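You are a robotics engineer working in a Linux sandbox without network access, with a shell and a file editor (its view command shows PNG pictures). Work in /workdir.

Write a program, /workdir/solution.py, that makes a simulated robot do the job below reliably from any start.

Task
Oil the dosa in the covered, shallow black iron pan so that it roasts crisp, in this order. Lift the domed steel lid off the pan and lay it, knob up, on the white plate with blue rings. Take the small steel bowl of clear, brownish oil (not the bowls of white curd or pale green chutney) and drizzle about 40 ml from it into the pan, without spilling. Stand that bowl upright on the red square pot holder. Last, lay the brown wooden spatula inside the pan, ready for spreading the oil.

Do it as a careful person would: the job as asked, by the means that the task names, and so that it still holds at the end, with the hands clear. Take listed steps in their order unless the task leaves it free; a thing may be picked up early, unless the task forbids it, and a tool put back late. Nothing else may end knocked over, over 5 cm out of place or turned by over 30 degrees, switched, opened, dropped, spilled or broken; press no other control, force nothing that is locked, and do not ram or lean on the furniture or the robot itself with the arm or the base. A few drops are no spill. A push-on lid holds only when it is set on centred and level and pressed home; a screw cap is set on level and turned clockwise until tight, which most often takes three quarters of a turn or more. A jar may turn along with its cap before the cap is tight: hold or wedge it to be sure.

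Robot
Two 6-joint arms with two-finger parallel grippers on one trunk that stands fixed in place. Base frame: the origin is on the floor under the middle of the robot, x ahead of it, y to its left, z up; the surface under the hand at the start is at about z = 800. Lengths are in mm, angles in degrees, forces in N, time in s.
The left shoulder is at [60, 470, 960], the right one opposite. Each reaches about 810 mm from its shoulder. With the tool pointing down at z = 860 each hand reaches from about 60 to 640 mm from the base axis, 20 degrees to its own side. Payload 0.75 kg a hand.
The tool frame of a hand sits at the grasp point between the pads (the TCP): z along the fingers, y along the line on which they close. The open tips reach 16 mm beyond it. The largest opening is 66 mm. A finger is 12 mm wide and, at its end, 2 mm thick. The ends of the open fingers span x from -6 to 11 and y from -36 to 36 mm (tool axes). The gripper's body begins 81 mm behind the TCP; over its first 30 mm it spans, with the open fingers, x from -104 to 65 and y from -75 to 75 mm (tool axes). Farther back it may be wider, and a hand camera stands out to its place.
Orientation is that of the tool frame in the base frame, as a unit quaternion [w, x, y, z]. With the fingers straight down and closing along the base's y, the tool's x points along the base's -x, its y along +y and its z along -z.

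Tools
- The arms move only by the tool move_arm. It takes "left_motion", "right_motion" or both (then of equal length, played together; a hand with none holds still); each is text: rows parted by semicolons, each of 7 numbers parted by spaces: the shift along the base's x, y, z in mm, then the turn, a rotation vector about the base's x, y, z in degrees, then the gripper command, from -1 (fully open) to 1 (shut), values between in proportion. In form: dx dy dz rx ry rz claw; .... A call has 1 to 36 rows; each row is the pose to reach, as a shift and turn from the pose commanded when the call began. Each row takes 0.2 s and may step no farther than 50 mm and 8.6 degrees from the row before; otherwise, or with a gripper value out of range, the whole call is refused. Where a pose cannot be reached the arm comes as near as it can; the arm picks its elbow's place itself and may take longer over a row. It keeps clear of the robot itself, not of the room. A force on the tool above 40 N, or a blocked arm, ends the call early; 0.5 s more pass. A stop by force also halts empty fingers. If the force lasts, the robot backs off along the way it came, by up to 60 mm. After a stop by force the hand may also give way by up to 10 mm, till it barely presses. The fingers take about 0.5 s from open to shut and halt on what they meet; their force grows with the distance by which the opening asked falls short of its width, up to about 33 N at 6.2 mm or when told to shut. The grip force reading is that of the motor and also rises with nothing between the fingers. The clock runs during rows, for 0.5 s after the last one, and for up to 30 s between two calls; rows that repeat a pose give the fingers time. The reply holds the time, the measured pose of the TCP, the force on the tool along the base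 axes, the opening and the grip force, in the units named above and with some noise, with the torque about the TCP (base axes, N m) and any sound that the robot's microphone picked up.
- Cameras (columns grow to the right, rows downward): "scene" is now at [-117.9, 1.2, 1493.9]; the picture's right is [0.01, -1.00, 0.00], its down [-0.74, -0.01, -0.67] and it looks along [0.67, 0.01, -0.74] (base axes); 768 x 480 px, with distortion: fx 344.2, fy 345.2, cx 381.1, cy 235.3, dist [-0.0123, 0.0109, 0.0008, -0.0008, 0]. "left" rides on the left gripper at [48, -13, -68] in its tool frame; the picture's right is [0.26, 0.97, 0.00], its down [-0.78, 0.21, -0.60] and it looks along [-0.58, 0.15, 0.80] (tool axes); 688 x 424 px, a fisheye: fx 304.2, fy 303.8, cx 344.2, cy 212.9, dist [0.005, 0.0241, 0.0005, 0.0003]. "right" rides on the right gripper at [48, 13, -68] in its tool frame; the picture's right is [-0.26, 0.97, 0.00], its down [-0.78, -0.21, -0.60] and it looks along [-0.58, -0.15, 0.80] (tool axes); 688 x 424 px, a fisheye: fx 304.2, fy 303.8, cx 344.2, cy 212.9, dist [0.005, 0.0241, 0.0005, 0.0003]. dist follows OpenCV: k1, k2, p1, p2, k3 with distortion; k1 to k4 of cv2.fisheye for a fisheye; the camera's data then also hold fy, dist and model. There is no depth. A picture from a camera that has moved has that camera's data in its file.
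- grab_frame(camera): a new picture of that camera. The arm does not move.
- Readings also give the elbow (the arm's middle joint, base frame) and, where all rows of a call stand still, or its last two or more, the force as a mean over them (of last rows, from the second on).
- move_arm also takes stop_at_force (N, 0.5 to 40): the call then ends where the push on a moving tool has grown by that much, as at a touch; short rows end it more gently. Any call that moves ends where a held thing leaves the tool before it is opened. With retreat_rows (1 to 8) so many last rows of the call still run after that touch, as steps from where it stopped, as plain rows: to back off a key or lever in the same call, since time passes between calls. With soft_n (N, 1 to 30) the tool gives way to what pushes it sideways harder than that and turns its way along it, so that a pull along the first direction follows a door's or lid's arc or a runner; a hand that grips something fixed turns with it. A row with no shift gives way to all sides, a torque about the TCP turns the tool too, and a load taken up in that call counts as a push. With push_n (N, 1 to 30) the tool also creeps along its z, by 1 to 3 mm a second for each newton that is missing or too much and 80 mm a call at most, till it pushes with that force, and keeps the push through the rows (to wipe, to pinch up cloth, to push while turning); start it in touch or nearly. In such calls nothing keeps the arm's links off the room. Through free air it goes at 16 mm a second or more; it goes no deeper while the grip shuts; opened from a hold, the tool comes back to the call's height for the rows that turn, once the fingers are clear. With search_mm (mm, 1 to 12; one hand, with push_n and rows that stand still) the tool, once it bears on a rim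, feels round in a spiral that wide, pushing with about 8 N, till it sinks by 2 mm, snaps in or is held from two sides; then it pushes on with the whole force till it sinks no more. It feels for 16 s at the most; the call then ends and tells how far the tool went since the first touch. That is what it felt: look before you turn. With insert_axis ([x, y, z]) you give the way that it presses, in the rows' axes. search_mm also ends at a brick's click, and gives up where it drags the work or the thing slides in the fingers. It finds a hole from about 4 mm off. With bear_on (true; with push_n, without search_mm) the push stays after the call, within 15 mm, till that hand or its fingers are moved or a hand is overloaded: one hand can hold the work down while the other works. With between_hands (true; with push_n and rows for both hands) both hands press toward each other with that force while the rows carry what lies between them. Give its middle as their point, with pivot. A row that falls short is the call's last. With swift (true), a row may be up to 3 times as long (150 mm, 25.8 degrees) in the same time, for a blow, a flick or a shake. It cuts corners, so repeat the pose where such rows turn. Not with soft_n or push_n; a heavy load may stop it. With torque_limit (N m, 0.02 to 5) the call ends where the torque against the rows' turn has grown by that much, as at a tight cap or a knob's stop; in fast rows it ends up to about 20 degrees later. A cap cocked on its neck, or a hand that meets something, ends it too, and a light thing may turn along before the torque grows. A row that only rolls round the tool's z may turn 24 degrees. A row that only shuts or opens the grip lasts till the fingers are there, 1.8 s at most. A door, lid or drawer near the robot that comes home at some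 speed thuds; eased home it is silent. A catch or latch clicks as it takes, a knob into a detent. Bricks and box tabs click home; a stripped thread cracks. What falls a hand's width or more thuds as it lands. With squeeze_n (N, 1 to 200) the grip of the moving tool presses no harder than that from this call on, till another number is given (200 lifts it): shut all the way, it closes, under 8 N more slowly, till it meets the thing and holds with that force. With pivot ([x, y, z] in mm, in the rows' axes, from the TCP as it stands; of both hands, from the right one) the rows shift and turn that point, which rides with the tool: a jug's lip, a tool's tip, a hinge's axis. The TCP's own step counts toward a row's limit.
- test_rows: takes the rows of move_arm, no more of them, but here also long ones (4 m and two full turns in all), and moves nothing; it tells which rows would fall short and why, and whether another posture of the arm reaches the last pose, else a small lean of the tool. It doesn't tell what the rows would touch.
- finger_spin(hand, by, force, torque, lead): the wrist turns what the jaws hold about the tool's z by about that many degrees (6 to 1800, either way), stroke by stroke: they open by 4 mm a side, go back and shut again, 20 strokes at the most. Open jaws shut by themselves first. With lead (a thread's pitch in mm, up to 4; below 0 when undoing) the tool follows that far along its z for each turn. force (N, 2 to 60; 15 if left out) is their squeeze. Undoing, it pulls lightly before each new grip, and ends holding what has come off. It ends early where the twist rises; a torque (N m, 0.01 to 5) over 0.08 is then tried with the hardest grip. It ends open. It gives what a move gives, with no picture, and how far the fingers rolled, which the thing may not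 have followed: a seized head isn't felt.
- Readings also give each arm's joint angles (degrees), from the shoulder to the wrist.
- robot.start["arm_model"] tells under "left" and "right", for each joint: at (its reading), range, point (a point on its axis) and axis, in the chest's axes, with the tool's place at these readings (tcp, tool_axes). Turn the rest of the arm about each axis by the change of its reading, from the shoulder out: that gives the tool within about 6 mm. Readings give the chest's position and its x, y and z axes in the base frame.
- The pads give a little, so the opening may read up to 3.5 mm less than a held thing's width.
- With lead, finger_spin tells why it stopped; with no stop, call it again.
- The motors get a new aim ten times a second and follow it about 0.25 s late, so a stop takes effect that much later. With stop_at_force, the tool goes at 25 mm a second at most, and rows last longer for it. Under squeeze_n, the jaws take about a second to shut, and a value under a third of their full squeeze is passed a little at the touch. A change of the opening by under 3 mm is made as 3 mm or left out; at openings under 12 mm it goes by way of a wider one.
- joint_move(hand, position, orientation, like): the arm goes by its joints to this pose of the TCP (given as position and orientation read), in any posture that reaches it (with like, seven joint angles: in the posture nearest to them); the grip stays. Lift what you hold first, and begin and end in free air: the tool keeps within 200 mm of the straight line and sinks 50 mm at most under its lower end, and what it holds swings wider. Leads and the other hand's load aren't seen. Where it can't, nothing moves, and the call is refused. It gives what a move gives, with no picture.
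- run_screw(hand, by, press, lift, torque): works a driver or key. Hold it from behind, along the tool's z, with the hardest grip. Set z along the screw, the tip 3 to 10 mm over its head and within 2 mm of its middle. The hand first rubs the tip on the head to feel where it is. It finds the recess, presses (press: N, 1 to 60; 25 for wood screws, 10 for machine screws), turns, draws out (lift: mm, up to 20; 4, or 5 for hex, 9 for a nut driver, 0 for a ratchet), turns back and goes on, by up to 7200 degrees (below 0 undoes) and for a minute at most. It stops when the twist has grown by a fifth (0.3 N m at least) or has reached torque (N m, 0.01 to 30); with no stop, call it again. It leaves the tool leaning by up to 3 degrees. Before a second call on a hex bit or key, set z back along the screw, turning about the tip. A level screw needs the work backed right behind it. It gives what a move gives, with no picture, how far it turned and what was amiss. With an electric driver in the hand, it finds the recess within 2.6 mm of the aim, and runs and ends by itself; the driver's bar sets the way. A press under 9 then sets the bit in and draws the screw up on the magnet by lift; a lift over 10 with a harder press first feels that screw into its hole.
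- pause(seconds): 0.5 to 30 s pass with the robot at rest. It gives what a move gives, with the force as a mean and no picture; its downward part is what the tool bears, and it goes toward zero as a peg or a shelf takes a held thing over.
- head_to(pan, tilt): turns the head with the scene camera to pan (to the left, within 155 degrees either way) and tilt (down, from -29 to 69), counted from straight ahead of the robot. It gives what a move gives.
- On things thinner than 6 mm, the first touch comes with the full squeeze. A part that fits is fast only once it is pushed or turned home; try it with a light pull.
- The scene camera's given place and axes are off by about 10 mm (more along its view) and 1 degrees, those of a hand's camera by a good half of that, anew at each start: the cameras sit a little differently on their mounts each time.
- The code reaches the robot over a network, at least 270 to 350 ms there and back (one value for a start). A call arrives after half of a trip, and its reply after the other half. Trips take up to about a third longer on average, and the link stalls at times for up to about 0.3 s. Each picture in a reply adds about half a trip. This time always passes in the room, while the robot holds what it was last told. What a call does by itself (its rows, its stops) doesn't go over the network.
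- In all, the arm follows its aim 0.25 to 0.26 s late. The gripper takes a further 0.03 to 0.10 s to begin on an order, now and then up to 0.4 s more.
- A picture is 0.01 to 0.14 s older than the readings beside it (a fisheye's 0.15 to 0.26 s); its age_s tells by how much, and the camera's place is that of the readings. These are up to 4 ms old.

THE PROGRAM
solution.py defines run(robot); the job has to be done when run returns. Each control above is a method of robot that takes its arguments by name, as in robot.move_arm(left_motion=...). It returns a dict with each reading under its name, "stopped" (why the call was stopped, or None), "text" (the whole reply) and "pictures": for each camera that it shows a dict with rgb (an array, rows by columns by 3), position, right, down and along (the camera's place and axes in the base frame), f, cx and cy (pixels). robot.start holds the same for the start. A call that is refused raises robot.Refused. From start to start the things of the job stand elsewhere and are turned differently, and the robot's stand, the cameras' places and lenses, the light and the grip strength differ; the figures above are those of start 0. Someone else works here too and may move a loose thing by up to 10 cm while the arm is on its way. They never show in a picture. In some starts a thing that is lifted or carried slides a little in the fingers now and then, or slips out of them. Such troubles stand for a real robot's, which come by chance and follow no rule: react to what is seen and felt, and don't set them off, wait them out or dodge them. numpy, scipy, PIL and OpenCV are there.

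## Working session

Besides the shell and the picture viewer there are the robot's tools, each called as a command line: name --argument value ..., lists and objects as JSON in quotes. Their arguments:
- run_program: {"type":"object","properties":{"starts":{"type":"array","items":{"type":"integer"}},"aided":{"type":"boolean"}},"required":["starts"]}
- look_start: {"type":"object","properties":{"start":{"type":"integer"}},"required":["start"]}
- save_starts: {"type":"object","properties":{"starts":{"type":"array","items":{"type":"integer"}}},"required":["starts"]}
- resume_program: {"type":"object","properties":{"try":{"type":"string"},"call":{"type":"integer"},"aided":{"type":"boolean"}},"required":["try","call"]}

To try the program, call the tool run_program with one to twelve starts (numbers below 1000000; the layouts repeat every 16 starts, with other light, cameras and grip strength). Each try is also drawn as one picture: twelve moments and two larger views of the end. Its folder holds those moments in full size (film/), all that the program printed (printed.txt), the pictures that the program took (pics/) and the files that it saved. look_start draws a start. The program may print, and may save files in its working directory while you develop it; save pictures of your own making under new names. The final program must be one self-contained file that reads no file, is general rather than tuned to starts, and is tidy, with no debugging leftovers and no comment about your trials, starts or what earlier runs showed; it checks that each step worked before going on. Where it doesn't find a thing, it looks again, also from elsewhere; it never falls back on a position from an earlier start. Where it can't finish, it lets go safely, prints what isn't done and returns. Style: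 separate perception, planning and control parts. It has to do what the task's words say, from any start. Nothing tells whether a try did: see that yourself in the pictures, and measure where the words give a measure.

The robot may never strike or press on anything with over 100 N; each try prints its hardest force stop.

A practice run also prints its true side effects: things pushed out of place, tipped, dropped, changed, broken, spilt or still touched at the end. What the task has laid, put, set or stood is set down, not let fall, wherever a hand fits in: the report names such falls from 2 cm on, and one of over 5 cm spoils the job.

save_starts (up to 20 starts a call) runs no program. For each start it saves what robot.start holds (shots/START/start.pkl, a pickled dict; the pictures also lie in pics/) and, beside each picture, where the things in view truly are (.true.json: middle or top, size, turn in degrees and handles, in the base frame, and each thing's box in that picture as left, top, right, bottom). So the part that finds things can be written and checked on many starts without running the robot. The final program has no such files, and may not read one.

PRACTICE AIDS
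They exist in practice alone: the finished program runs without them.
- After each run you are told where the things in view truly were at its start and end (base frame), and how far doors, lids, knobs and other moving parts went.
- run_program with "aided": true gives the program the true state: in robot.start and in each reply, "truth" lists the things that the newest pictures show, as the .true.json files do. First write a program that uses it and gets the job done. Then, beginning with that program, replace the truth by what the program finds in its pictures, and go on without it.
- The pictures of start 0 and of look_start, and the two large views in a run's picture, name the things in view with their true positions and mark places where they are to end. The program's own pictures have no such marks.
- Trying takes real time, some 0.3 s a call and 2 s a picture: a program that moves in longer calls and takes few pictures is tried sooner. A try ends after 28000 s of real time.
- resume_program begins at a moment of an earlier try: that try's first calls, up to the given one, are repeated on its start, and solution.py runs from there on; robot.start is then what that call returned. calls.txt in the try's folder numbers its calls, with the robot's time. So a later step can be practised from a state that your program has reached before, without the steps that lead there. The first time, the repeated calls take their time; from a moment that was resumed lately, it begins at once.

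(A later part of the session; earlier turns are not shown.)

```bash
cd /workdir; wc -l src/*.py; ls runs | tail -20
```

```text
  212 src/1_geometry.py
  159 src/2a_fit.py
  251 src/2b_things.py
   98 src/2c_oil.py
   78 src/3a_arm.py
  198 src/3b_poses.py
  259 src/4_control.py
  423 src/5_job.py
 1678 total
020_start37
020_start38
020_start41
021_start19
021_start24
021_start36
022_start19
023_start33
023_start34
024_start48
024_start51
024_start55
024_start56
024_start58
024_start59
025_start48
026_start48
027_start33
027_start34
027_start43
```

```bash
cd /workdir; cat src/1_geometry.py src/2a_fit.py src/2b_things.py
```

```text
"""Oil the dosa: lid onto the plate, 40 ml of oil into the pan, bowl onto the pot holder,
spatula into the pan. Lengths are in mm, angles in degrees, places in the base frame."""
import copy
from itertools import islice
from typing import Callable, NamedTuple

import cv2
import numpy as np
from scipy.ndimage import map_coordinates, uniform_filter1d
from scipy.optimize import brentq, least_squares
from scipy.spatial.transform import Rotation

# --------------------------------------------------------------------------------------
# Geometry
# --------------------------------------------------------------------------------------
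UP = np.array([0.0, 0.0, 1.0])
RED, GREEN, BLUE = range(3)


def unit(v):
    v = np.asarray(v, float)
    return v / (np.linalg.norm(v, axis=-1, keepdims=True) + 1e-12)


def turn(vector):
    """Rotation matrix of a rotation vector in degrees."""
    return Rotation.from_rotvec(np.radians(vector)).as_matrix()


def turn_vector(matrix):
    return np.degrees(Rotation.from_matrix(matrix).as_rotvec())


def angle_between(a, b):
    return float(np.degrees(np.arccos(np.clip(unit(a) @ unit(b), -1, 1))))


def toward(heading):
    """Level unit vector of a heading, counted from the base's x to the left."""
    return np.array([np.cos(np.radians(heading)), np.sin(np.radians(heading)), 0.0])


def arc(first, last, step=4.0):
    """Level unit vectors through a range of headings."""
    return np.array([toward(heading) for heading in np.arange(first, last + 0.1, step)])


def swing(start, end):
    """The smallest rotation that takes one direction to another."""
    return turn(unit(np.cross(start, end)) * angle_between(start, end))


def heading_of(v):
    return float(np.degrees(np.arctan2(v[1], v[0])))


def wrap(angle):
    return (angle + 180) % 360 - 180


def at_height(point, z):
    return np.array([point[0], point[1], z], float)


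def apart(a, b):
    """The distance between two points, seen from above."""
    return float(np.hypot(a[0] - b[0], a[1] - b[1]))


def box(xs, ys, zs):
    return np.array([(x, y, z) for x in xs for y in ys for z in zs], float)


def tool_axes(heading, lean):
    """Fingers leaning from straight down toward a heading, closing along a level line."""
    return turn([0, 0, heading]) @ turn([0, -lean, 0]) @ np.diag([-1.0, 1.0, -1.0])


def ring(centre, radius, axis=UP, count=72):
    """Points of a circle and the outward direction at each."""
    axis = unit(axis)
    a = unit(np.cross([0.0, 1.0, 0.0], axis))
    t = np.linspace(0, 2 * np.pi, count, endpoint=False)[:, None]
    outward = np.cos(t) * a + np.sin(t) * np.cross(axis, a)
    return np.asarray(centre, float) + radius * outward, outward


class Pose(NamedTuple):
    """A frame: its origin and its axes as columns."""
    p: np.ndarray
    R: np.ndarray

    def out(self, local):
        return self.p + np.asarray(local, float) @ self.R.T

    def into(self, point):
        return (np.asarray(point, float) - self.p) @ self.R

    def shifted(self, by):
        return Pose(self.p + np.asarray(by, float), self.R)

    def turned(self, vector, about):
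        R = turn(vector)
        return Pose(about + R @ (self.p - about), R @ self.R)

    def then(self, other):
        return Pose(self.out(other.p), self.R @ other.R)

    def inverse(self):
        return Pose(-self.p @ self.R, self.R.T)


def square_axes(columns):
    u, _, vt = np.linalg.svd(np.array(columns, float).T)
    return u @ vt


class View:
    """A picture with its lens and its camera's pose."""

    def __init__(self, picture):
        self.rgb = np.asarray(picture["rgb"], np.float32)
        self.pose = Pose(np.array(picture["position"], float),
                         square_axes([picture["right"], picture["down"], picture["along"]]))
        self.focal = np.array([picture["f"], picture.get("fy", picture["f"])])
        self.middle = np.array([picture["cx"], picture["cy"]])
        self.dist = np.r_[np.ravel(picture.get("dist", [])), np.zeros(5)][:5]
        self.fisheye = picture.get("model") == "fisheye"
        self.blurs = {}
        self.hidden = np.zeros(self.rgb.shape[:2], bool)

    def seen_from(self, pose):
        other = copy.copy(self)
        other.pose = pose
        return other

    def project(self, points):
        x, y, z = np.moveaxis(self.pose.into(points), -1, 0)
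        k = self.dist
        if self.fisheye:
            r = np.hypot(x, y) + 1e-9
            t = np.arctan2(r, z)
            gain = t * np.polyval([k[3], k[2], k[1], k[0], 1], t * t) / r
            u, v = x * gain, y * gain
        else:
            a, b = x / np.maximum(z, 1e-3), y / np.maximum(z, 1e-3)
            r2 = np.minimum(a * a + b * b, 9.0)
            gain = np.polyval([k[4], k[1], k[0], 1], r2)
            u = a * gain + 2 * k[2] * a * b + k[3] * (r2 + 2 * a * a)
            v = b * gain + k[2] * (r2 + 2 * b * b) + 2 * k[3] * a * b
        return np.stack([u, v], -1) * self.focal + self.middle

    def rays(self, pixels):
        """Unit directions, in the base frame, in which pixels look."""
        pixels = np.asarray(pixels, float)
        aim = flat = (pixels - self.middle) / self.focal
        for _ in range(8):
            r = np.linalg.norm(flat, axis=-1, keepdims=True) + 1e-9
            local = (np.concatenate([flat * np.sin(r) / r, np.cos(r)], -1) if self.fisheye
                     else np.concatenate([flat, np.ones_like(r)], -1))
            flat = flat + aim - (self.project(self.pose.out(local)) - self.middle) / self.focal
        return unit(local @ self.pose.R.T)

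    def on_level(self, pixels, z):
        """Where pixels meet the level plane at a height."""
        rays = self.rays(pixels)
        return self.pose.p + rays * ((z - self.pose.p[2]) / np.minimum(rays[..., 2:], -1e-3))

    def colours(self, points):
        pixels = self.project(points)
        return np.stack([self.sample(self.rgb[..., k], pixels) for k in range(3)], -1)

    def sample(self, image, pixels, order=1):
        return map_coordinates(image, [pixels[..., 1], pixels[..., 0]], order=order,
                               mode="nearest", prefilter=False)

    def shows(self, pixels):
        """Which pixels lie in the picture and are not covered by the hand's own fingers."""
        rows, cols = self.hidden.shape
        u, v = np.round(np.moveaxis(np.clip(pixels, -9, 9999), -1, 0)).astype(int)
        inside = (u >= 2) & (u < cols - 2) & (v >= 2) & (v < rows - 2)
        return inside & ~self.hidden[np.clip(v, 0, rows - 1), np.clip(u, 0, cols - 1)]

    def blurred(self, blur):
        if blur not in self.blurs:
            self.blurs[blur] = cv2.GaussianBlur(self.rgb, (0, 0), blur) + 12
        return self.blurs[blur]

    def shade(self, blur=0.8):
        """Logarithmic brightness, so that an edge's strength does not depend on exposure."""
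        return np.log(self.blurred(blur) @ np.full(3, 1 / 3, np.float32))

    def tint(self, more, less, blur=0.9):
        """Logarithmic ratio of two colour channels."""
        return np.log(self.blurred(blur)[..., more] / self.blurred(blur)[..., less])

    def typical(self, image, points, share=0.5):
        """A quantile of an image over those points that the picture shows."""
        pixels = self.project(points)
        values = self.sample(image, pixels)[self.shows(pixels)]
        return float(np.quantile(values, share)) if values.size else np.nan

    def without(self, *bodies):
        """The same view with the convex hulls of some sets of points hidden."""
        other = copy.copy(self)
        mask = self.hidden.astype(np.uint8)
        for points in bodies:
            cv2.fillConvexPoly(mask, cv2.convexHull(self.project(points).astype(np.int32)), 1)
        other.hidden = mask > 0
        return other


# --------------------------------------------------------------------------------------
# Perception: fitting outlines to edges
# --------------------------------------------------------------------------------------
def outline_pixels(view, points, tangents, light_side):
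    """Pixels of an outline and its unit normals in the picture, pointing to the light side."""
    pixels = view.project(points)
    along = unit(view.project(points + 0.2 * tangents) - pixels)
    normals = np.stack([-along[..., 1], along[..., 0]], -1)
    side = np.sum((view.project(points + 0.2 * light_side) - pixels) * normals, -1)
    return pixels, normals * np.where(side < 0, -1, 1)[..., None]


def nearest_edges(view, image, pixels, normals, reach):
    """The steepest rise of the image within reach along each normal, and its steepness."""
    steps = np.arange(-reach - 1, reach + 1.01, 0.5)
    probes = pixels[:, None] + normals[:, None] * steps[None, :, None]
    profile = view.sample(image, probes)
    slope = (profile[:, 2:] - profile[:, :-2]) * view.shows(probes[:, 1:-1])
    steps = steps[1:-1]
    best = np.argmax((slope * (1 - 0.4 * (steps / (reach + 1)) ** 2))[:, 1:-1], 1) + 1
    rows = np.arange(len(best))
    before, peak, after = (slope[rows, best + k] for k in (-1, 0, 1))
    fine = np.clip(0.5 * (before - after) / np.minimum(before - 2 * peak + after, -1e-6), -1, 1)
    return pixels + normals * (steps[best] + 0.5 * fine)[:, None], peak


def fit_outline(view, image, model, guess, spread, reaches, contrast=0.04):
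    """Fits model(x) -> (points, tangents, light_side) to the edges of an image.

    spread is how far each parameter is expected to lie from zero. Returns the parameters
    and the share of the visible outline that lies on an edge."""
    x = np.array(guess, float)
    support = 0.0
    for reach in reaches:
        pixels, normals = outline_pixels(view, *model(x))
        edges, steepness = nearest_edges(view, image, pixels, normals, reach)
        visible = view.shows(pixels)
        weight = np.clip(steepness / contrast - 0.3, 0, 1) * visible

        def misfit(y):
            return np.sum((view.project(model(y)[0]) - edges) * normals, 1)

        for _ in range(3):
            w = weight / np.sqrt(1 + (misfit(x) / max(0.5, reach / 3)) ** 2)
            x = least_squares(lambda y: np.r_[w * misfit(y), y / spread], x, method="lm",
                              x_scale=spread, max_nfev=40).x
        support = np.sum(weight * (np.abs(misfit(x)) < 1.2)) / max(visible.sum(), 0.4 * len(edges))
    return x, float(support)


def shift_scores(view, image, outline, shifts, contrast=0.04):
    """For each shift of an outline, how much of it then lies on edges (at most 1)."""
    points, tangents, light_side = outline
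    normals = outline_pixels(view, points, tangents, light_side)[1]
    slope_v, slope_u = np.gradient(image)
    scores = []
    for chunk in np.array_split(shifts, 1 + len(shifts) // 4000):
        pixels = view.project(points[None] + chunk[:, None])
        rise = (view.sample(slope_u, pixels, 0) * normals[:, 0]
                + view.sample(slope_v, pixels, 0) * normals[:, 1])
        visible = view.shows(pixels)
        scores.append(np.sum(np.tanh(rise / contrast) * visible, 1)
                      / np.maximum(visible.sum(1), 0.7 * len(points)))
    return np.concatenate(scores)


def peaks(places, scores, count, gap):
    """Indices of the best-scoring places that lie apart from each other."""
    scores, found = np.array(scores, float), []
    while len(found) < count and np.isfinite(scores.max()):
        found.append(int(np.argmax(scores)))
        scores[np.linalg.norm(places - places[found[-1]], axis=1) < gap] = -np.inf
    return found


def shift_grid(reach, step, axes=np.eye(3)):
    """All shifts up to reach in steps of step along three axes (columns)."""
    lines = [s * np.arange(-round(r / s), round(r / s) + 1) for r, s in zip(reach, step)]
    return np.stack(np.meshgrid(*lines), -1).reshape(-1, 3) @ axes.T


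class Found(NamedTuple):
    """A thing's place, with the share of its outline that was found in the picture."""
    centre: np.ndarray
    axis: np.ndarray
    support: float
    yaw: float = 0.0
    thing: "Thing" = None

    @property
    def pose(self):
        return Pose(self.centre, swing(UP, self.axis) @ turn([0, 0, self.yaw]))


# --------------------------------------------------------------------------------------
# Perception: where a hand's camera sits, told by the fingers' edges in its picture
# --------------------------------------------------------------------------------------
FULL_OPENING = 66.0
STATED_MOUNT = {
    hand: Pose(np.array([47.6, 12.65 * s, -68.0]),
               square_axes([[-0.2562 * s, 0.9666, 0.0], [-0.7756, -0.2054 * s, -0.5969],
                            [-0.5769, -0.1533 * s, 0.8023]]))
    for hand, s in (("left", -1), ("right", 1))}
# Straight edges of one finger in tool axes, y counted outward from its gripping face.
FINGER_EDGES = (((8.2, 0, 16), (-1.8, 0, 16), 8),
                ((-1.8, 0, 16), (-23.6, 6.1, -45), 20),
                ((8.2, 1.9, 16), (13.8, 14.15, -12), 16))
FINGER_HULL = ((9, -1, 17), (-3, -1, 17), (9, 3, 17), (-25, 5, -45), (-37, 8, -75), (15, 16, -12),
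               (25, 0, -35), (25, 32, -35), (-25, 40, -45), (25, 40, -60), (13, 5, -75))


def on_finger(point, side, opening):
    return np.asarray(point, float) * [1, side, 1] + [0, side * opening / 2, 0]


def finger_outline(opening):
    points, tangents, light_side = [], [], []
    for side in (1, -1):
        for start, end, count in FINGER_EDGES:
            a, b = on_finger(start, side, opening), on_finger(end, side, opening)
            edge = a + np.linspace(0.12, 0.9, count)[:, None] * (b - a)
            points.append(edge)
            tangents.append(np.tile(unit(b - a), (count, 1)))
            light_side.append(unit(edge - on_finger((3, 4, -10), side, opening)))
    return np.vstack(points), np.vstack(tangents), np.vstack(light_side)


def finger_mask(view, mount, opening):
    """The pixels that a hand's own fingers and the lens's dark corners cover."""
    mask = np.zeros(view.hidden.shape, np.uint8)
    share = np.linspace(0, 1, 8)[:, None, None, None]
    for side in (1, -1):
        corners = on_finger(FINGER_HULL, side, opening)
        points = (corners[None, :, None] * share + corners[None, None] * (1 - share)).reshape(-1, 3)
        pixels = view.seen_from(mount).project(points)
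        cv2.fillConvexPoly(mask, cv2.convexHull(pixels.astype(np.int32)), 1)
    v, u = np.indices(mask.shape)
    return (mask > 0) | (np.hypot(u - view.middle[0], v - view.middle[1]) > 335)


def measure_mount(view, hand, opening):
    """The camera's true pose in the tool frame, and how well the fingers' edges fit it."""
    stated = STATED_MOUNT[hand]
    local = view.seen_from(stated)
    points, tangents, light_side = outline = finger_outline(opening)
    shifts = shift_grid([16, 16, 32], [0.8, 0.8, 2.0], stated.R)
    scores = shift_scores(local, view.shade(2.0), outline, shifts, 0.05)

    def model(x):
        R = turn(x[3:])
        return (points - stated.p + x[:3]) @ R.T + stated.p, tangents @ R.T, light_side @ R.T

    spread = np.array([9, 9, 9, 0.8, 0.8, 0.8])
    x, support = max((fit_outline(local, view.shade(), model, np.r_[shifts[i], 0, 0, 0], spread,
                                  (6, 3, 2, 1.5)) for i in peaks(shifts, scores, 4, 3.0)),
                     key=lambda fit: fit[1])
    return Pose(stated.p - x[:3], turn(x[3:]).T @ stated.R), support


# --------------------------------------------------------------------------------------
# Perception: the things of the job
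# --------------------------------------------------------------------------------------
COUNTER = 800.0
WORKTOP = (at_height([500, -40], COUNTER), (380, 680))  # the middle and reach of a full search
COUNTER_POINTS = shift_grid([180, 560, 0], [20, 20, 1]) + [400, 0, COUNTER]
LID_RADIUS, LID_HEIGHT = 116.0, 824.0
KNOB_RADIUS, KNOB_RISE = 16.8, 56.5
BOWL_RADIUS, BOWL_DEPTH = 47.5, 61.0
HOLDER_THICKNESS = 12.0
PAN_RIM = 826.0


def resampled(corners, count, density=(1, 1)):
    """Points on a closed polygon in the plane z = 0, spread with a density along x and along y."""
    corners = np.vstack([corners, corners[:1]])
    run = np.r_[0, np.cumsum(np.linalg.norm(np.diff(corners, axis=0) * density, axis=1))]
    at = np.linspace(0, run[-1], count, endpoint=False)
    return np.stack([np.interp(at, run, corners[:, 0]), np.interp(at, run, corners[:, 1]), 0 * at], 1)


def circle(radius, z=0.0, count=96):
    return ring([0, 0, z], radius, count=count)[0]


def rounded_square(half, corner):
    points = circle(corner)
    return resampled((points + np.sign(points + 1e-6) * (half - corner))[:, :2], 96)


def mirrored(side):
    side = np.array(side, float)
    return resampled(np.vstack([side * [1, -1], side[::-1]]), 120, (1, 4))


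class Thing(NamedTuple):
    """How a thing looks: its outline (anticlockwise) at its height, the turn after which that
    repeats, the image in which it is lighter than its ground, and a test of its colours.
    bulk encloses the whole thing."""
    name: str
    outline: np.ndarray
    height: float
    image: Callable
    looks_right: Callable
    contrast: float
    least_support: float = 0.5
    period: float = 0.0
    rounding: float = 0.0
    bulk: np.ndarray = None

    def known(self):
        """The thing close to where it is known to be: its outline then is enough."""
        return self._replace(looks_right=lambda view, pose: True, least_support=0.6)

    def edges(self, pose, eye=None):
        """The outline's points, tangents and inward directions, as it shows to an eye."""
        tangents = unit(np.gradient(self.outline, axis=0)) @ pose.R.T
        points, inward = pose.out(self.outline), np.cross(pose.R[:, 2], tangents)
        if eye is not None:
            grazed = unit(np.cross(tangents, eye - points))
            points = points + self.rounding * (inward + grazed)
        return points, tangents, inward


def step_across(view, image, pose, inner, outer):
    return view.typical(image, pose.out(inner)) - view.typical(image, pose.out(outer))


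def is_ringed_plate(view, pose):
    blueness = view.tint(BLUE, RED, 0.5)
    rings = max(step_across(view, blueness, pose, circle(r), circle(128 if r < 120 else 90))
                for r in range(98, 126, 2))
    return step_across(view, view.shade(), pose, circle(114), circle(142)) > 0.8 and rings > 0.0


def has_knob(view, pose):
    return step_across(view, view.shade(), pose, circle(6, KNOB_RISE), circle(70, 25)) < -0.45


def crowns_dome(view, pose):
    """A dark knob with bright steel all round it."""
    dome, shade = pose.out(np.vstack([circle(50, -26), circle(70, -32)])), view.shade()
    return view.typical(shade, dome, 0.05) - view.typical(shade, pose.out(circle(7))) > 0.3


def is_red(view, pose):
    return step_across(view, view.tint(RED, GREEN), pose, circle(52), circle(100)) > 0.45


def steps_to_handle(view, image, pose):
    """By how much the image is lighter on the spatula's handle than on either side of it."""
    handle = np.linspace([-75, 0, 0], [75, 0, 0], 30)
    return [step_across(view, image, pose, handle, handle + [0, aside, 0]) for aside in (-24, 24)]


def is_wooden(view, pose):
    return all(0.08 < step < 0.6 for step in steps_to_handle(view, brownness(view), pose))


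def holds_oil(view, pose):
    """Yellow-brown where the bowl's floor shows, yellower there than the far wall and the
    outside, and darker than curd or chutney would be."""
    nearer = unit(view.pose.p - pose.p) * [1, 1, 0]
    floor, far_wall, outside = (pose.p + circle(r) + nearer * d for r, d in ((15, 28), (5, -46), (6, 80)))
    yellowness, shade = view.tint(RED, BLUE), view.shade()
    plain = max(view.typical(yellowness, far_wall), view.typical(yellowness, outside))
    return (view.typical(yellowness, floor, 0.7) - plain > 0.1
            and abs(view.typical(view.tint(RED, GREEN), floor) - 0.1) < 0.25
            and view.typical(shade, pose.out(circle(30))) - view.typical(shade, COUNTER_POINTS) < 0.8)


def is_dosa(view, pose):
    return (step_across(view, view.tint(RED, BLUE), pose, circle(70), circle(110, 10)) > 0.2
            and step_across(view, view.tint(RED, GREEN), pose, circle(70), circle(110, 10)) < 0.45
            and step_across(view, view.shade(), pose, circle(70), circle(110, 10)) > 0.5)


def redness(view):
    """How much redder than the counter, up to the dull red of the pot holder's piping."""
    red, green = view.blurred(0.8)[..., RED], view.blurred(0.8)[..., GREEN]
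    excess = red - green - view.typical(red - green, COUNTER_POINTS)
    return np.clip(excess / view.typical(green, COUNTER_POINTS), 0, 0.6)


def warmth(view):
    """How much redder than grey, which holds even where the counter and the wood glare."""
    red, rest = view.blurred(0.8)[..., RED], view.blurred(0.8)[..., GREEN:].mean(-1)
    return np.clip((red - rest) / view.typical(rest, COUNTER_POINTS), -1, 0.6)


def brownness(view):
    """Reddish but not yellowish: wood stands out from the oiled dosa as well as from the pan."""
    return view.tint(RED, GREEN) - 0.22 * view.tint(GREEN, BLUE)


def darkness(view):
    return -view.shade()


def glints(view):
    """Thin bright lines, such as a steel rim, in the colour that the pot holder lacks."""
    return cv2.morphologyEx(np.log(view.blurred(0.6)[..., GREEN]), cv2.MORPH_TOPHAT, np.ones((5, 5)))


def whiteness(view):
    """Brightness without thin dark lines, such as the plate's rings."""
    return cv2.morphologyEx(view.shade(), cv2.MORPH_CLOSE,
                            cv2.getStructuringElement(cv2.MORPH_ELLIPSE, (7, 7)))


PLATE = Thing("plate", circle(130), 823, whiteness, is_ringed_plate, 0.12, 0.6)
LID = Thing("lid", circle(LID_RADIUS), LID_HEIGHT, View.shade, has_knob, 0.08, 0.6)
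KNOB = Thing("lid's knob", circle(KNOB_RADIUS, count=48), LID_HEIGHT + KNOB_RISE, darkness,
             crowns_dome, 0.1, rounding=4.0,
             bulk=np.vstack([circle(LID_RADIUS + 3, -KNOB_RISE), circle(75, -25), circle(20, 3)]))
BOWL = Thing("oil bowl", circle(BOWL_RADIUS), COUNTER + BOWL_DEPTH, View.shade, holds_oil, 0.05,
             bulk=np.vstack([circle(BOWL_RADIUS + 4), circle(44, -BOWL_DEPTH)]))
DOSA = Thing("pan with the dosa", circle(94), 806, View.shade, is_dosa, 0.12, 0.3)
HOLDER = Thing("pot holder", rounded_square(75, 38), 807, redness, is_red, 0.08, 0.7, period=90, rounding=4.0)
SPATULA = Thing("spatula", mirrored([(-113, 5), (-50, 6.5), (53, 7.5), (78, 16.5), (108, 19), (113, 15)]),
                807, warmth, is_wooden, 0.03, 0.65, period=360, rounding=5.0,
                bulk=box((-118, 118), (-22, 22), (-8, 8)))
STANDING_BOWL = BOWL.known()._replace(outline=circle(48.5), height=BOWL.height + HOLDER_THICKNESS,
                                      image=glints)
LAID_SPATULA = SPATULA._replace(height=820, image=brownness, contrast=0.02)
# Across the pan's rim the spatula's blade may be turned any way, so only its handle tells.
HANDLE = LAID_SPATULA._replace(outline=np.roll(SPATULA.outline, 60, 0)[32:-31], rounding=6.0,
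                               least_support=0.45)
# What the head sees of them past the right hand.
HELD_BOWL = STANDING_BOWL._replace(outline=48.5 * arc(-20, 116, 2))
HELD_SPATULA = LAID_SPATULA.known()._replace(least_support=0.45)


def likely_places(view, image, thing, near, reach, yaw):
    """Places and turns at which a thing's outline matches the picture, seen from above."""
    step = 2.0
    half = int(np.abs(thing.outline).max() * 1.3 / step) + 2
    xs, ys = (np.arange(-r - half * step, r + half * step, step) for r in reach)
    places = np.stack(np.meshgrid(xs, ys, 0.0, indexing="ij"), -1)[:, :, 0] + near
    pixels = view.project(places)
    seen = cv2.erode(view.shows(pixels).astype(np.float32), np.ones((3, 3)))
    slopes = np.gradient(cv2.GaussianBlur(view.sample(image, pixels), (0, 0), 1.2))
    size = np.hypot(*slopes) + 1e-6
    layers = [slope * seen * np.tanh(size / (0.6 * thing.contrast)) / size for slope in slopes] + [seen]
    yaws = np.arange(0, max(thing.period, 1), 6.0) if yaw is None else yaw + np.arange(-24, 25, 4.0)
    scores = []
    for each in yaws:
        points, _, inward = thing.edges(Pose(np.zeros(3), turn([0, 0, each])))
        cells = tuple(np.round(points[:, :2] / step).astype(int).T + half)
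        sums = []
        for layer, weight in zip(layers, (inward[:, 0], inward[:, 1], 1.0)):
            kernel = np.zeros((2 * half + 1,) * 2, np.float32)
            np.add.at(kernel, cells, weight)
            sums.append(cv2.filter2D(layer, -1, kernel)[half:-half, half:-half])
        scores.append((sums[0] + sums[1]) / np.maximum(sums[2], 0.45 * len(points)))
    places = places[half:-half, half:-half].reshape(-1, 3)
    best, turns = np.max(scores, 0).ravel(), yaws[np.argmax(scores, 0).ravel()]
    return [Found(places[i], UP, best[i], turns[i]) for i in peaks(places, best, 200, 20.0)
            if best[i] > 0.15]


def fit_thing(view, image, thing, guess, reaches, tilt=2.0):
    """Fits a thing's outline. A hand's view tells its distance and tilt as well; from the head,
    its distance is better taken from the height at which it lies."""
    sight = unit(guess.centre - view.pose.p)
    spread = np.array([30, 30, 10, tilt, tilt, 5] if view.fisheye else [30, 30, 12, 0.3, 0.3, 5])

    def placed(x):
        return Found(guess.centre + [x[0], x[1], 0] + x[2] * sight, turn([x[3], x[4], 0]) @ guess.axis,
                     0.0, guess.yaw + x[5] * (thing.period > 0), thing)

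    x, support = fit_outline(view, image, lambda x: thing.edges(placed(x).pose, view.pose.p),
                             np.zeros(6), spread, reaches, thing.contrast)
    return placed(x * [1, 1, view.fisheye, 1, 1, 1])._replace(support=support)


def follow_up(view, thing, guess, reach, tilt=3.0):
    """The best fit of a thing near a guess in a hand's view; reach is across and along the sight."""
    sight = unit(guess.centre - view.pose.p)
    across = unit(np.cross(sight, guess.axis + [0.01, 0.0, 0.0]))
    distance = np.linalg.norm(guess.centre - view.pose.p)
    step = max(2.2 * distance / view.focal[0], reach[0] / 24)
    steps = [step, step, step * distance / np.abs(thing.outline).max()]
    shifts = shift_grid([reach[0], *reach], steps, np.stack([across, np.cross(sight, across), sight], 1))
    image = thing.image(view)
    coarse = cv2.GaussianBlur(image, (0, 0), 1.0)
    guesses = []
    for lean in (-tilt, 0, tilt):
        leaning = guess._replace(axis=turn(across * lean) @ guess.axis)
        outline = [part[::2] for part in thing.edges(leaning.pose, view.pose.p)]
        scores = shift_scores(view, coarse, outline, shifts, thing.contrast)
        guesses += [leaning._replace(centre=guess.centre + shifts[i], support=scores[i])
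                    for i in peaks(shifts, scores, 3, 3 * step)]
    guesses.sort(key=lambda found: -found.support)
    return max((fit_thing(view, image, thing, each, (5, 3.5, 2.5, 1.5), tilt) for each in guesses[:5]),
               key=lambda found: found.support)


def find(view, thing, near=WORKTOP[0], reach=WORKTOP[1], yaw=None):
    """The best place within reach of a point at which the picture shows a thing, or None."""
    image = thing.image(view)
    places = likely_places(view, image, thing, at_height(near, thing.height), reach, yaw)
    alike = (place for place in places if thing.looks_right(view, place.pose))
    reaches = (10, 6, 4, 2.5, 1.5) if view.fisheye else (5, 3, 2, 1.5)
    fits = [fit_thing(view, image, thing, place, reaches) for place in islice(alike, 6)]
    for found in sorted(fits, key=lambda fit: -fit.support):
        if found.support >= thing.least_support and thing.looks_right(view, found.pose):
            return found
    return None
```

```bash
cd /workdir; cat src/2c_oil.py src/3a_arm.py src/3b_poses.py
```

```text
# --------------------------------------------------------------------------------------
# Perception: the held bowl and the oil in it, seen from the side
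# --------------------------------------------------------------------------------------
def wall_radius(depth):
    """The bowl's outer radius at a depth under its rim."""
    return 44.5 - 0.082 * depth


def facing(bowl, eye):
    """The bowl's frame, with x toward an eye. The other hand's fingers are on its y side."""
    across = unit(np.cross(bowl.axis, eye - bowl.centre))
    return Pose(bowl.centre, np.stack([np.cross(across, bowl.axis), across, bowl.axis], 1))


RIM_ARC, NEAR_ARC, HEEL_ARC, OIL_ARC = arc(-216, 56), arc(-60, 52), arc(-68, 60), arc(148, 236, 1.5)


def bowl_outline(bowl, eye):
    """Both edges of the bright rim, and the dark heel and sides against the dosa."""
    pose = facing(bowl, eye)
    eye = pose.into(eye)
    heel = HEEL_ARC * 37.0 - 48.9 * UP
    grazed = unit(np.cross(np.cross(UP, HEEL_ARC), eye - heel))
    parts = [(RIM_ARC * BOWL_RADIUS, np.cross(UP, RIM_ARC), -RIM_ARC),
             (NEAR_ARC * 44.6, np.cross(UP, NEAR_ARC), NEAR_ARC),
             (heel + 3.4 * grazed, np.cross(UP, HEEL_ARC), grazed)]
    for side, top in ((-1, 18), (1, 36)):
        depths = np.arange(top, 48, 3.0)[:, None]
        outward = toward(side * np.degrees(np.arccos(wall_radius(0) / max(eye[0], 50)))) + 0 * depths
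        parts.append((outward * wall_radius(depths) - depths * UP, UP + 0 * depths, outward))
    points, tangents, light_side = map(np.vstack, zip(*parts))
    return pose.out(points), tangents @ pose.R.T, light_side @ pose.R.T


def fit_held_bowl(view, guess):
    def placed(x):
        return guess._replace(centre=guess.centre + x[:3], axis=turn([x[3], x[4], 0]) @ guess.axis)

    x, support = fit_outline(view, view.shade(), lambda x: bowl_outline(placed(x), view.pose.p),
                             np.zeros(5), np.array([15, 15, 15, 8, 8]), (4, 3, 2, 1.5, 1.5), 0.05)
    return placed(x)._replace(support=support)


def find_held_bowl(view, guess):
    """The bowl's pose near a guess of it, which may be well off if the bowl has slid. Strong edges
    count most, since the polished wall is full of weak ones."""
    sight = unit(guess.centre - view.pose.p)
    across = unit(np.cross(sight, UP))
    axes = np.stack([across, np.cross(sight, across), sight], 1)
    shifts = shift_grid([39, 39, 35], [1.5, 1.5, 5], axes)
    guesses = []
    for roll, pitch, _ in shift_grid([7, 15, 0], [7, 5, 1]):
        leaning = guess._replace(axis=turn(across * pitch + np.cross(UP, across) * roll) @ guess.axis)
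        outline = [part[::3] for part in bowl_outline(leaning, view.pose.p)]
        scores = shift_scores(view, view.shade(1.3), outline, shifts, 0.12)
        guesses += [leaning._replace(centre=guess.centre + shifts[i], support=scores[i])
                    for i in peaks(shifts, scores, 2, 6.0)]
    guesses.sort(key=lambda found: -found.support)
    return max((fit_held_bowl(view, each) for each in guesses[:8]), key=lambda found: shift_scores(
        view, view.shade(), bowl_outline(found, view.pose.p), np.zeros((1, 3)), 0.2)[0])


def oil_line(pose, depth, up):
    """Where a surface with the normal up, at a depth on the bowl's axis, meets the far wall."""
    up = up @ pose.R
    depths = (depth + wall_radius(depth) * (OIL_ARC @ up) / up[2])[:, None]
    points = OIL_ARC * (wall_radius(depths) - 0.7) - depths * UP
    return pose.out(points), np.cross(UP, OIL_ARC) @ pose.R.T, np.tile(pose.R[:, 2], (len(points), 1))


class Oil(NamedTuple):
    """The oil's surface: its depth under the middle of the rim, its normal, and how clearly
    the wall's colour changes there."""
    depth: float
    up: np.ndarray
    tinge: float


def find_oil(view, bowl):
    """Where the oil begins, the far wall turns green: less red and less blue at once. Deeper
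    down it only turns browner. Brightness tells little, as the wall mirrors the room."""
    pose, tints = facing(bowl, view.pose.p), (view.tint(GREEN, RED), view.tint(GREEN, BLUE))

    def up(slope):
        return turn(slope * unit(pose.R[:, 0] * [1, 1, 0])) @ UP

    depths, guesses = np.arange(2, 52, 0.5), []
    for slope in np.arange(-6, 6.1, 1.5):
        pixels = view.project(np.array([oil_line(pose, depth, up(slope))[0] for depth in depths]))
        profiles = [np.mean(view.sample(tint, pixels), 1) for tint in tints]
        rise = np.min([profile[8:] - profile[:-8] for profile in profiles], 0)
        guesses.append((rise.max(), depths[5 + np.argmax(rise)], slope))
    tinge, depth, slope = max(guesses)
    x = fit_outline(view, view.shade() - sum(tints), lambda x: oil_line(pose, depth + x[0], up(x[1])),
                    [0, slope], np.array([5.0, 3.0]), (2.5, 2, 2), 0.03)[0]
    return Oil(depth + x[0], up(x[1]), tinge)


# --------------------------------------------------------------------------------------
# Planning: the arm and its paths
# --------------------------------------------------------------------------------------
MAX_ROWS = 36
EMPTY_OPENING = 1.5
WAIST, SHOULDER, ELBOW = range(3)
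# Paces: mean mm and degrees for each row.
BRISK, STEADY, GENTLE, CREEP = (28.0, 5.0), (14.0, 3.0), (6.0, 1.5), (2.5, 0.6)


class Arm:
    """The three joints that carry the wrist: waist, shoulder and elbow."""

    def __init__(self, start, name):
        model = start["arm_model"][name]
        shoulder, elbow, wrist = (np.array(model["point"][i], float) for i in (1, 3, 5))
        self.shoulder = shoulder + start["chest position"]
        self.upper = np.linalg.norm(elbow - shoulder)
        self.fore = np.linalg.norm(wrist - elbow)
        self.hand = np.linalg.norm(model["tcp"] - wrist)

    def to_wrist(self, pose):
        return pose.out([0, 0, -self.hand]) - self.shoulder

    def spare(self, pose):
        """How much farther the wrist could stretch."""
        return self.upper + self.fore - np.linalg.norm(self.to_wrist(pose))

    def give(self, pose):
        """How far the soft joints let the hand be pushed up by a few newtons."""
        return float(np.interp(np.linalg.norm(self.to_wrist(pose)[:2]), [200, 450], [1.3, 3.5]))

    def bearing(self, point):
        return heading_of(point - self.shoulder)

    def angles(self, pose):
        """Heading, the upper arm's dip and the elbow's bend."""
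        wrist = self.to_wrist(pose)
        a, b = self.upper, self.fore
        d = min(np.linalg.norm(wrist), a + b - 1e-3)
        dip = -np.arcsin(wrist[2] / np.linalg.norm(wrist)) - np.arccos((a*a + d*d - b*b) / (2*a*d))
        bend = np.arccos((d*d - a*a - b*b) / (2*a*b))
        return np.r_[heading_of(wrist), np.degrees([dip, bend])]

    def lead(self, pose, slack):
        """How far each joint's aim must lie ahead of it: friction and, at the shoulder, sag."""
        reach = np.linalg.norm(self.to_wrist(pose)[:2])
        play = np.array([0.15, np.interp(reach, [250, 600], [0.65, 1.1]), 0.25])
        return play * slack - [0, np.interp(reach, [250, 600], [0.0, 0.7]), 0]

    def nudged(self, pose, by):
        """The pose after the three joints have turned a little."""
        heading, dip, _ = self.angles(pose)
        axis = toward(heading + 90)
        elbow = self.shoulder + turn(axis * dip) @ toward(heading) * self.upper
        pose = pose.turned(axis * by[2], elbow).turned(axis * by[1], self.shoulder)
        return pose.turned(UP * by[0], self.shoulder)

    def stroke(self, pose, joint, rise):
        """The pose after the shoulder or the elbow has raised the wrist, which keeps its y."""
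        wrist = self.to_wrist(pose)
        way = self.to_wrist(self.nudged(pose, 0.1 * np.eye(3)[joint])) - wrist
        return pose.shifted(np.array([way[:2] @ wrist[:2] / wrist[0], 0, way[2]]) * rise / way[2])


def straight_path(start, goal, pace, pivot=(0, 0, 0)):
    """Poses that carry a point of the tool along a straight line, easing in and out."""
    a, b = start.out(pivot), goal.out(pivot)
    spin = turn_vector(goal.R @ start.R.T)
    count = int(max(np.linalg.norm(b - a) / pace[0], np.linalg.norm(spin) / pace[1])) + 1
    path = []
    for t in np.arange(1, count + 1) / count:
        share = t - 0.6 * np.sin(2 * np.pi * t) / (2 * np.pi)
        R = turn(spin * share) @ start.R
        path.append(Pose(a + share * (b - a) - R @ np.asarray(pivot, float), R))
    return path


# --------------------------------------------------------------------------------------
# Planning: where the hands go
# --------------------------------------------------------------------------------------
HEAD_TILT = 47.0
LID_LIFT = 28.0
BOWL_OPENING = SPATULA_OPENING = 40.0
BOWL_SAG = 7.0  # how far the bowl rolls in the fingers as they take its weight
BOWL_LEAN = 45.0
SPATULA_BALANCE = 8.0  # from its middle toward the blade


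def upright(centre, heading):
    return Pose(np.asarray(centre, float), turn([0, 0, heading]))


def lean_of(pose):
    return angle_between(pose.R[:, 2], -UP)


def heading_of_tool(pose):
    return heading_of(np.cross(pose.R[:, 1], UP))


def spaced(corners, step):
    """Points along straight legs, at most step apart."""
    for a, b in zip(corners, corners[1:]):
        count = int(np.ceil((apart(a, b) - 2) / step))
        yield from (a + (b - a) * k / count for k in range(1, count + 1))


def rest_pose(hand):
    return Pose(np.array([300.0, 460.0 * hand.side, 1120.0]), tool_axes(0, 20))


def wall_poses(hand):
    """Poses in which the fingers stand out against the bare wall."""
    y, headings = (400.0, (-12, -28)) if hand.side > 0 else (-310.0, (30, 46))
    return [Pose(np.array([395.0, y, 1220.0]), tool_axes(heading, 72)) for heading in headings]


def search_poses(hand):
    """Poses from which a hand's camera sees its half of the counter."""
    return [Pose(np.array([x, y * hand.side, 1080.0]), tool_axes(-heading * hand.side, 12))
            for x, y, heading in ((260, 400, 0), (300, 140, 30), (480, 220, 25))]


def standing_off(pose, back, up):
    """A pose drawn back, against the way the fingers lean, and up."""
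    return pose.shifted(up * UP - back * toward(heading_of_tool(pose)))


def knob_grip(hand, knob):
    pose = hand.leaning(knob + [0, 0, 25], hand.arm.bearing(knob), 15)
    return Pose(knob - [0, 0, 1], pose.R)


def bowl_heading(hand, point):
    """The right hand comes at the bowl from the right: far out so that it passes between stove
    and jar, nearer in so that its wrist stays bent, as far as the arm's length allows."""
    bend = np.interp(apart(point, hand.arm.shoulder), [575, 650], [33, 5])
    return float(np.interp(point[0], [520, 640], [hand.arm.bearing(point) + bend, 45]))


def bowl_overlook(rim):
    return Pose(np.minimum(rim + [-130, -60, 165], [570, 0, 1100]), tool_axes(35, 25))


def bowl_grip(hand, bowl):
    """One finger inside and one outside the wall on the bowl's left. The more the fingers have
    to lean, the less deep they can go before the inner one meets the rim behind it."""
    heading = bowl_heading(hand, bowl.centre)
    wall = bowl.centre + 45 * toward(heading + 90) - 3 * toward(heading)
    pose = hand.leaning(wall, heading, BOWL_LEAN, 23)
    pose = pose.shifted((0.6 * (lean_of(pose) - BOWL_LEAN) - 8.5) * UP)
    return pose.turned(turn_vector(swing(UP, bowl.axis)), bowl.centre)


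def bowl_route(hand, start, goal, pan):
    """Straight out from between stove and jar, then to the goal, no higher than need be."""
    corner = np.r_[np.clip(540, start[0] - 120, start[0]), start[1:]]
    for point in spaced([start, corner, goal], 25):
        rise = np.interp(apart(point, pan), [20, 45, 215, 260], [32, 37, 37, 26])
        yield upright(hand.level(point, BOWL.height + rise), bowl_heading(hand, point))


def clear_of_rim(point, pan):
    """The nearest place at which the bowl stands wholly inside or outside the pan."""
    distance = apart(point, pan)
    wanted = min(distance, 52) if distance < 118 else max(distance, 172)
    return point + (wanted - distance) * unit((point - pan) * [1, 1, 0])


def pouring_place(hand, dosa):
    """The oil runs down the outer wall, so the lip stands beyond the dosa's middle. The dosa is
    the bowl's background for the left camera."""
    heading = bowl_heading(hand, dosa)
    centre = dosa + 15 * toward(heading + 90) + 24 * toward(heading)
    return upright(hand.level(centre, BOWL.height + 31), heading)


def tipped(bowl, angle):
    """A bowl tipped about its lip, which lies opposite the fingers, and lowered so that its heel
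    is close above the dosa."""
    bowl = bowl.turned(angle * bowl.R[:, 0], bowl.out([0, -BOWL_RADIUS, 0]))
    return bowl.shifted(-np.interp(angle, [0, 22, 36], [0, 17, 26]) * UP)


def watch_pose(hand, bowl):
    """The left camera looks into the held bowl from the side, clear of the other hand."""
    heading = heading_of(bowl.R[:, 0])
    axes = tool_axes(heading - 167, 27)
    return Pose(bowl.p + 160 * toward(heading + 15) + 145 * UP - axes @ hand.mount.p, axes)


def either_way(heading, wanted):
    """A heading or its opposite, whichever is nearer to a wanted one."""
    return wanted + wrap(2 * (heading - wanted)) / 2


def ground_under(points, pan):
    """The height of the counter, the dosa, or the pan's wall and handles."""
    dx, dy, _ = (points - pan).T
    inside = np.hypot(dx, dy) < np.interp(np.abs(dx), [8, 38], [175, 126])
    return np.where(inside, np.interp(np.hypot(dx, dy), [96, 122], [DOSA.height, PAN_RIM]), COUNTER)


def at_rest(spatula, pan, eye):
    """How a spatula that an eye sees near the pan must lie: with its balance point lowest."""
    along, slopes = np.arange(-113.0, 114, 2), np.arange(-0.3, 0.3, 0.005)
    for _ in range(2):
        ground = ground_under(spatula.centre + np.outer(along, toward(spatula.yaw)), pan)
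        heights = np.max(ground + 7 - np.outer(slopes, along - SPATULA_BALANCE), 1)
        sight = spatula.centre - eye
        spatula = spatula._replace(centre=eye + sight * (heights.min() - eye[2]) / sight[2],
                                   axis=unit(UP - slopes[np.argmin(heights)] * toward(spatula.yaw)))
    return spatula


def spatula_grip(hand, spatula, pan):
    """Across the handle where it balances, finger ends on the counter, leaning along it as much
    as the arm needs to reach the pan."""
    lean = lean_of(hand.leaning(at_height(pan, 860), hand.arm.bearing(pan), 18, 40))
    axes = swing(UP, spatula.axis) @ tool_axes(either_way(spatula.yaw, 60), lean)
    ends = spatula.pose.out([SPATULA_BALANCE, 0, -6])
    return Pose(ends - axes @ [3.0, 0.0, 16.0] + 5 * np.sin(np.radians(lean)) * UP, axes)


def spatula_route(hand, pan, bowl):
    """Low over the counter and the pan's rim, but over the bowl if that is in the way."""
    start, first = hand.load_pose.p, heading_of(hand.load_pose.R[:, 0])
    spin = wrap(hand.arm.bearing(pan) - heading_of_tool(hand.pose))
    for point in spaced([start, pan], 45):
        pose = upright(point, first + spin * apart(point, start) / apart(pan, start))
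        room = min(apart(bowl, part) for part in pose.out(np.outer(np.arange(-160, 161, 10), [1, 0, 0])))
        yield pose._replace(p=hand.level(point, SPATULA.height + np.interp(room, [75, 100], [95, 42])))


# --------------------------------------------------------------------------------------
# Planning: how far to tip the bowl
# --------------------------------------------------------------------------------------
class Dose:
    """Keeps count of the oil poured, by the fall of its level in the upright bowl.

    Tipped by an angle, the bowl keeps the oil that lies under a level plane through its lip."""
    WANTED = 40.0
    ML_PER_MM = 5.75
    LIP = 41.6  # the fall of that plane on the bowl's axis, for a slope of one

    def __init__(self):
        self.first = self.depth = None
        self.bias = 0.0  # by how much the bowl acts as if it were tipped farther
        self.trust = 0.4  # the share of what is missing that the next pour may aim at

    @property
    def poured(self):
        return 0.0 if self.first is None else (self.depth - self.first) * self.ML_PER_MM

    @property
    def complete(self):
        return self.poured >= self.WANTED - 3

    def angle_for(self, depth):
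        return float(np.degrees(np.arctan2(depth, self.LIP)))

    def begin(self, depth):
        """Takes in the level in a bowl that has yet to show how it pours."""
        self.first = depth if self.first is None else self.first
        self.depth, self.bias, self.trust = depth, 0.0, 0.4

    def note(self, depth, angle, rolled):
        """Takes in the level after a pour, in which the bowl rolled in the fingers by so much."""
        ran, self.depth = depth - self.depth > 0.4, depth
        self.bias = self.angle_for(depth) - angle - (0.0 if ran else 1.0 if self.poured > 25 else 2.0)
        self.trust = 0.7 if rolled > 1.5 or self.WANTED - self.poured > 30 else 1.0

    def next_angle(self):
        fall = self.trust * (self.WANTED - self.poured) / self.ML_PER_MM
        return self.angle_for(self.depth + fall) - self.bias
```

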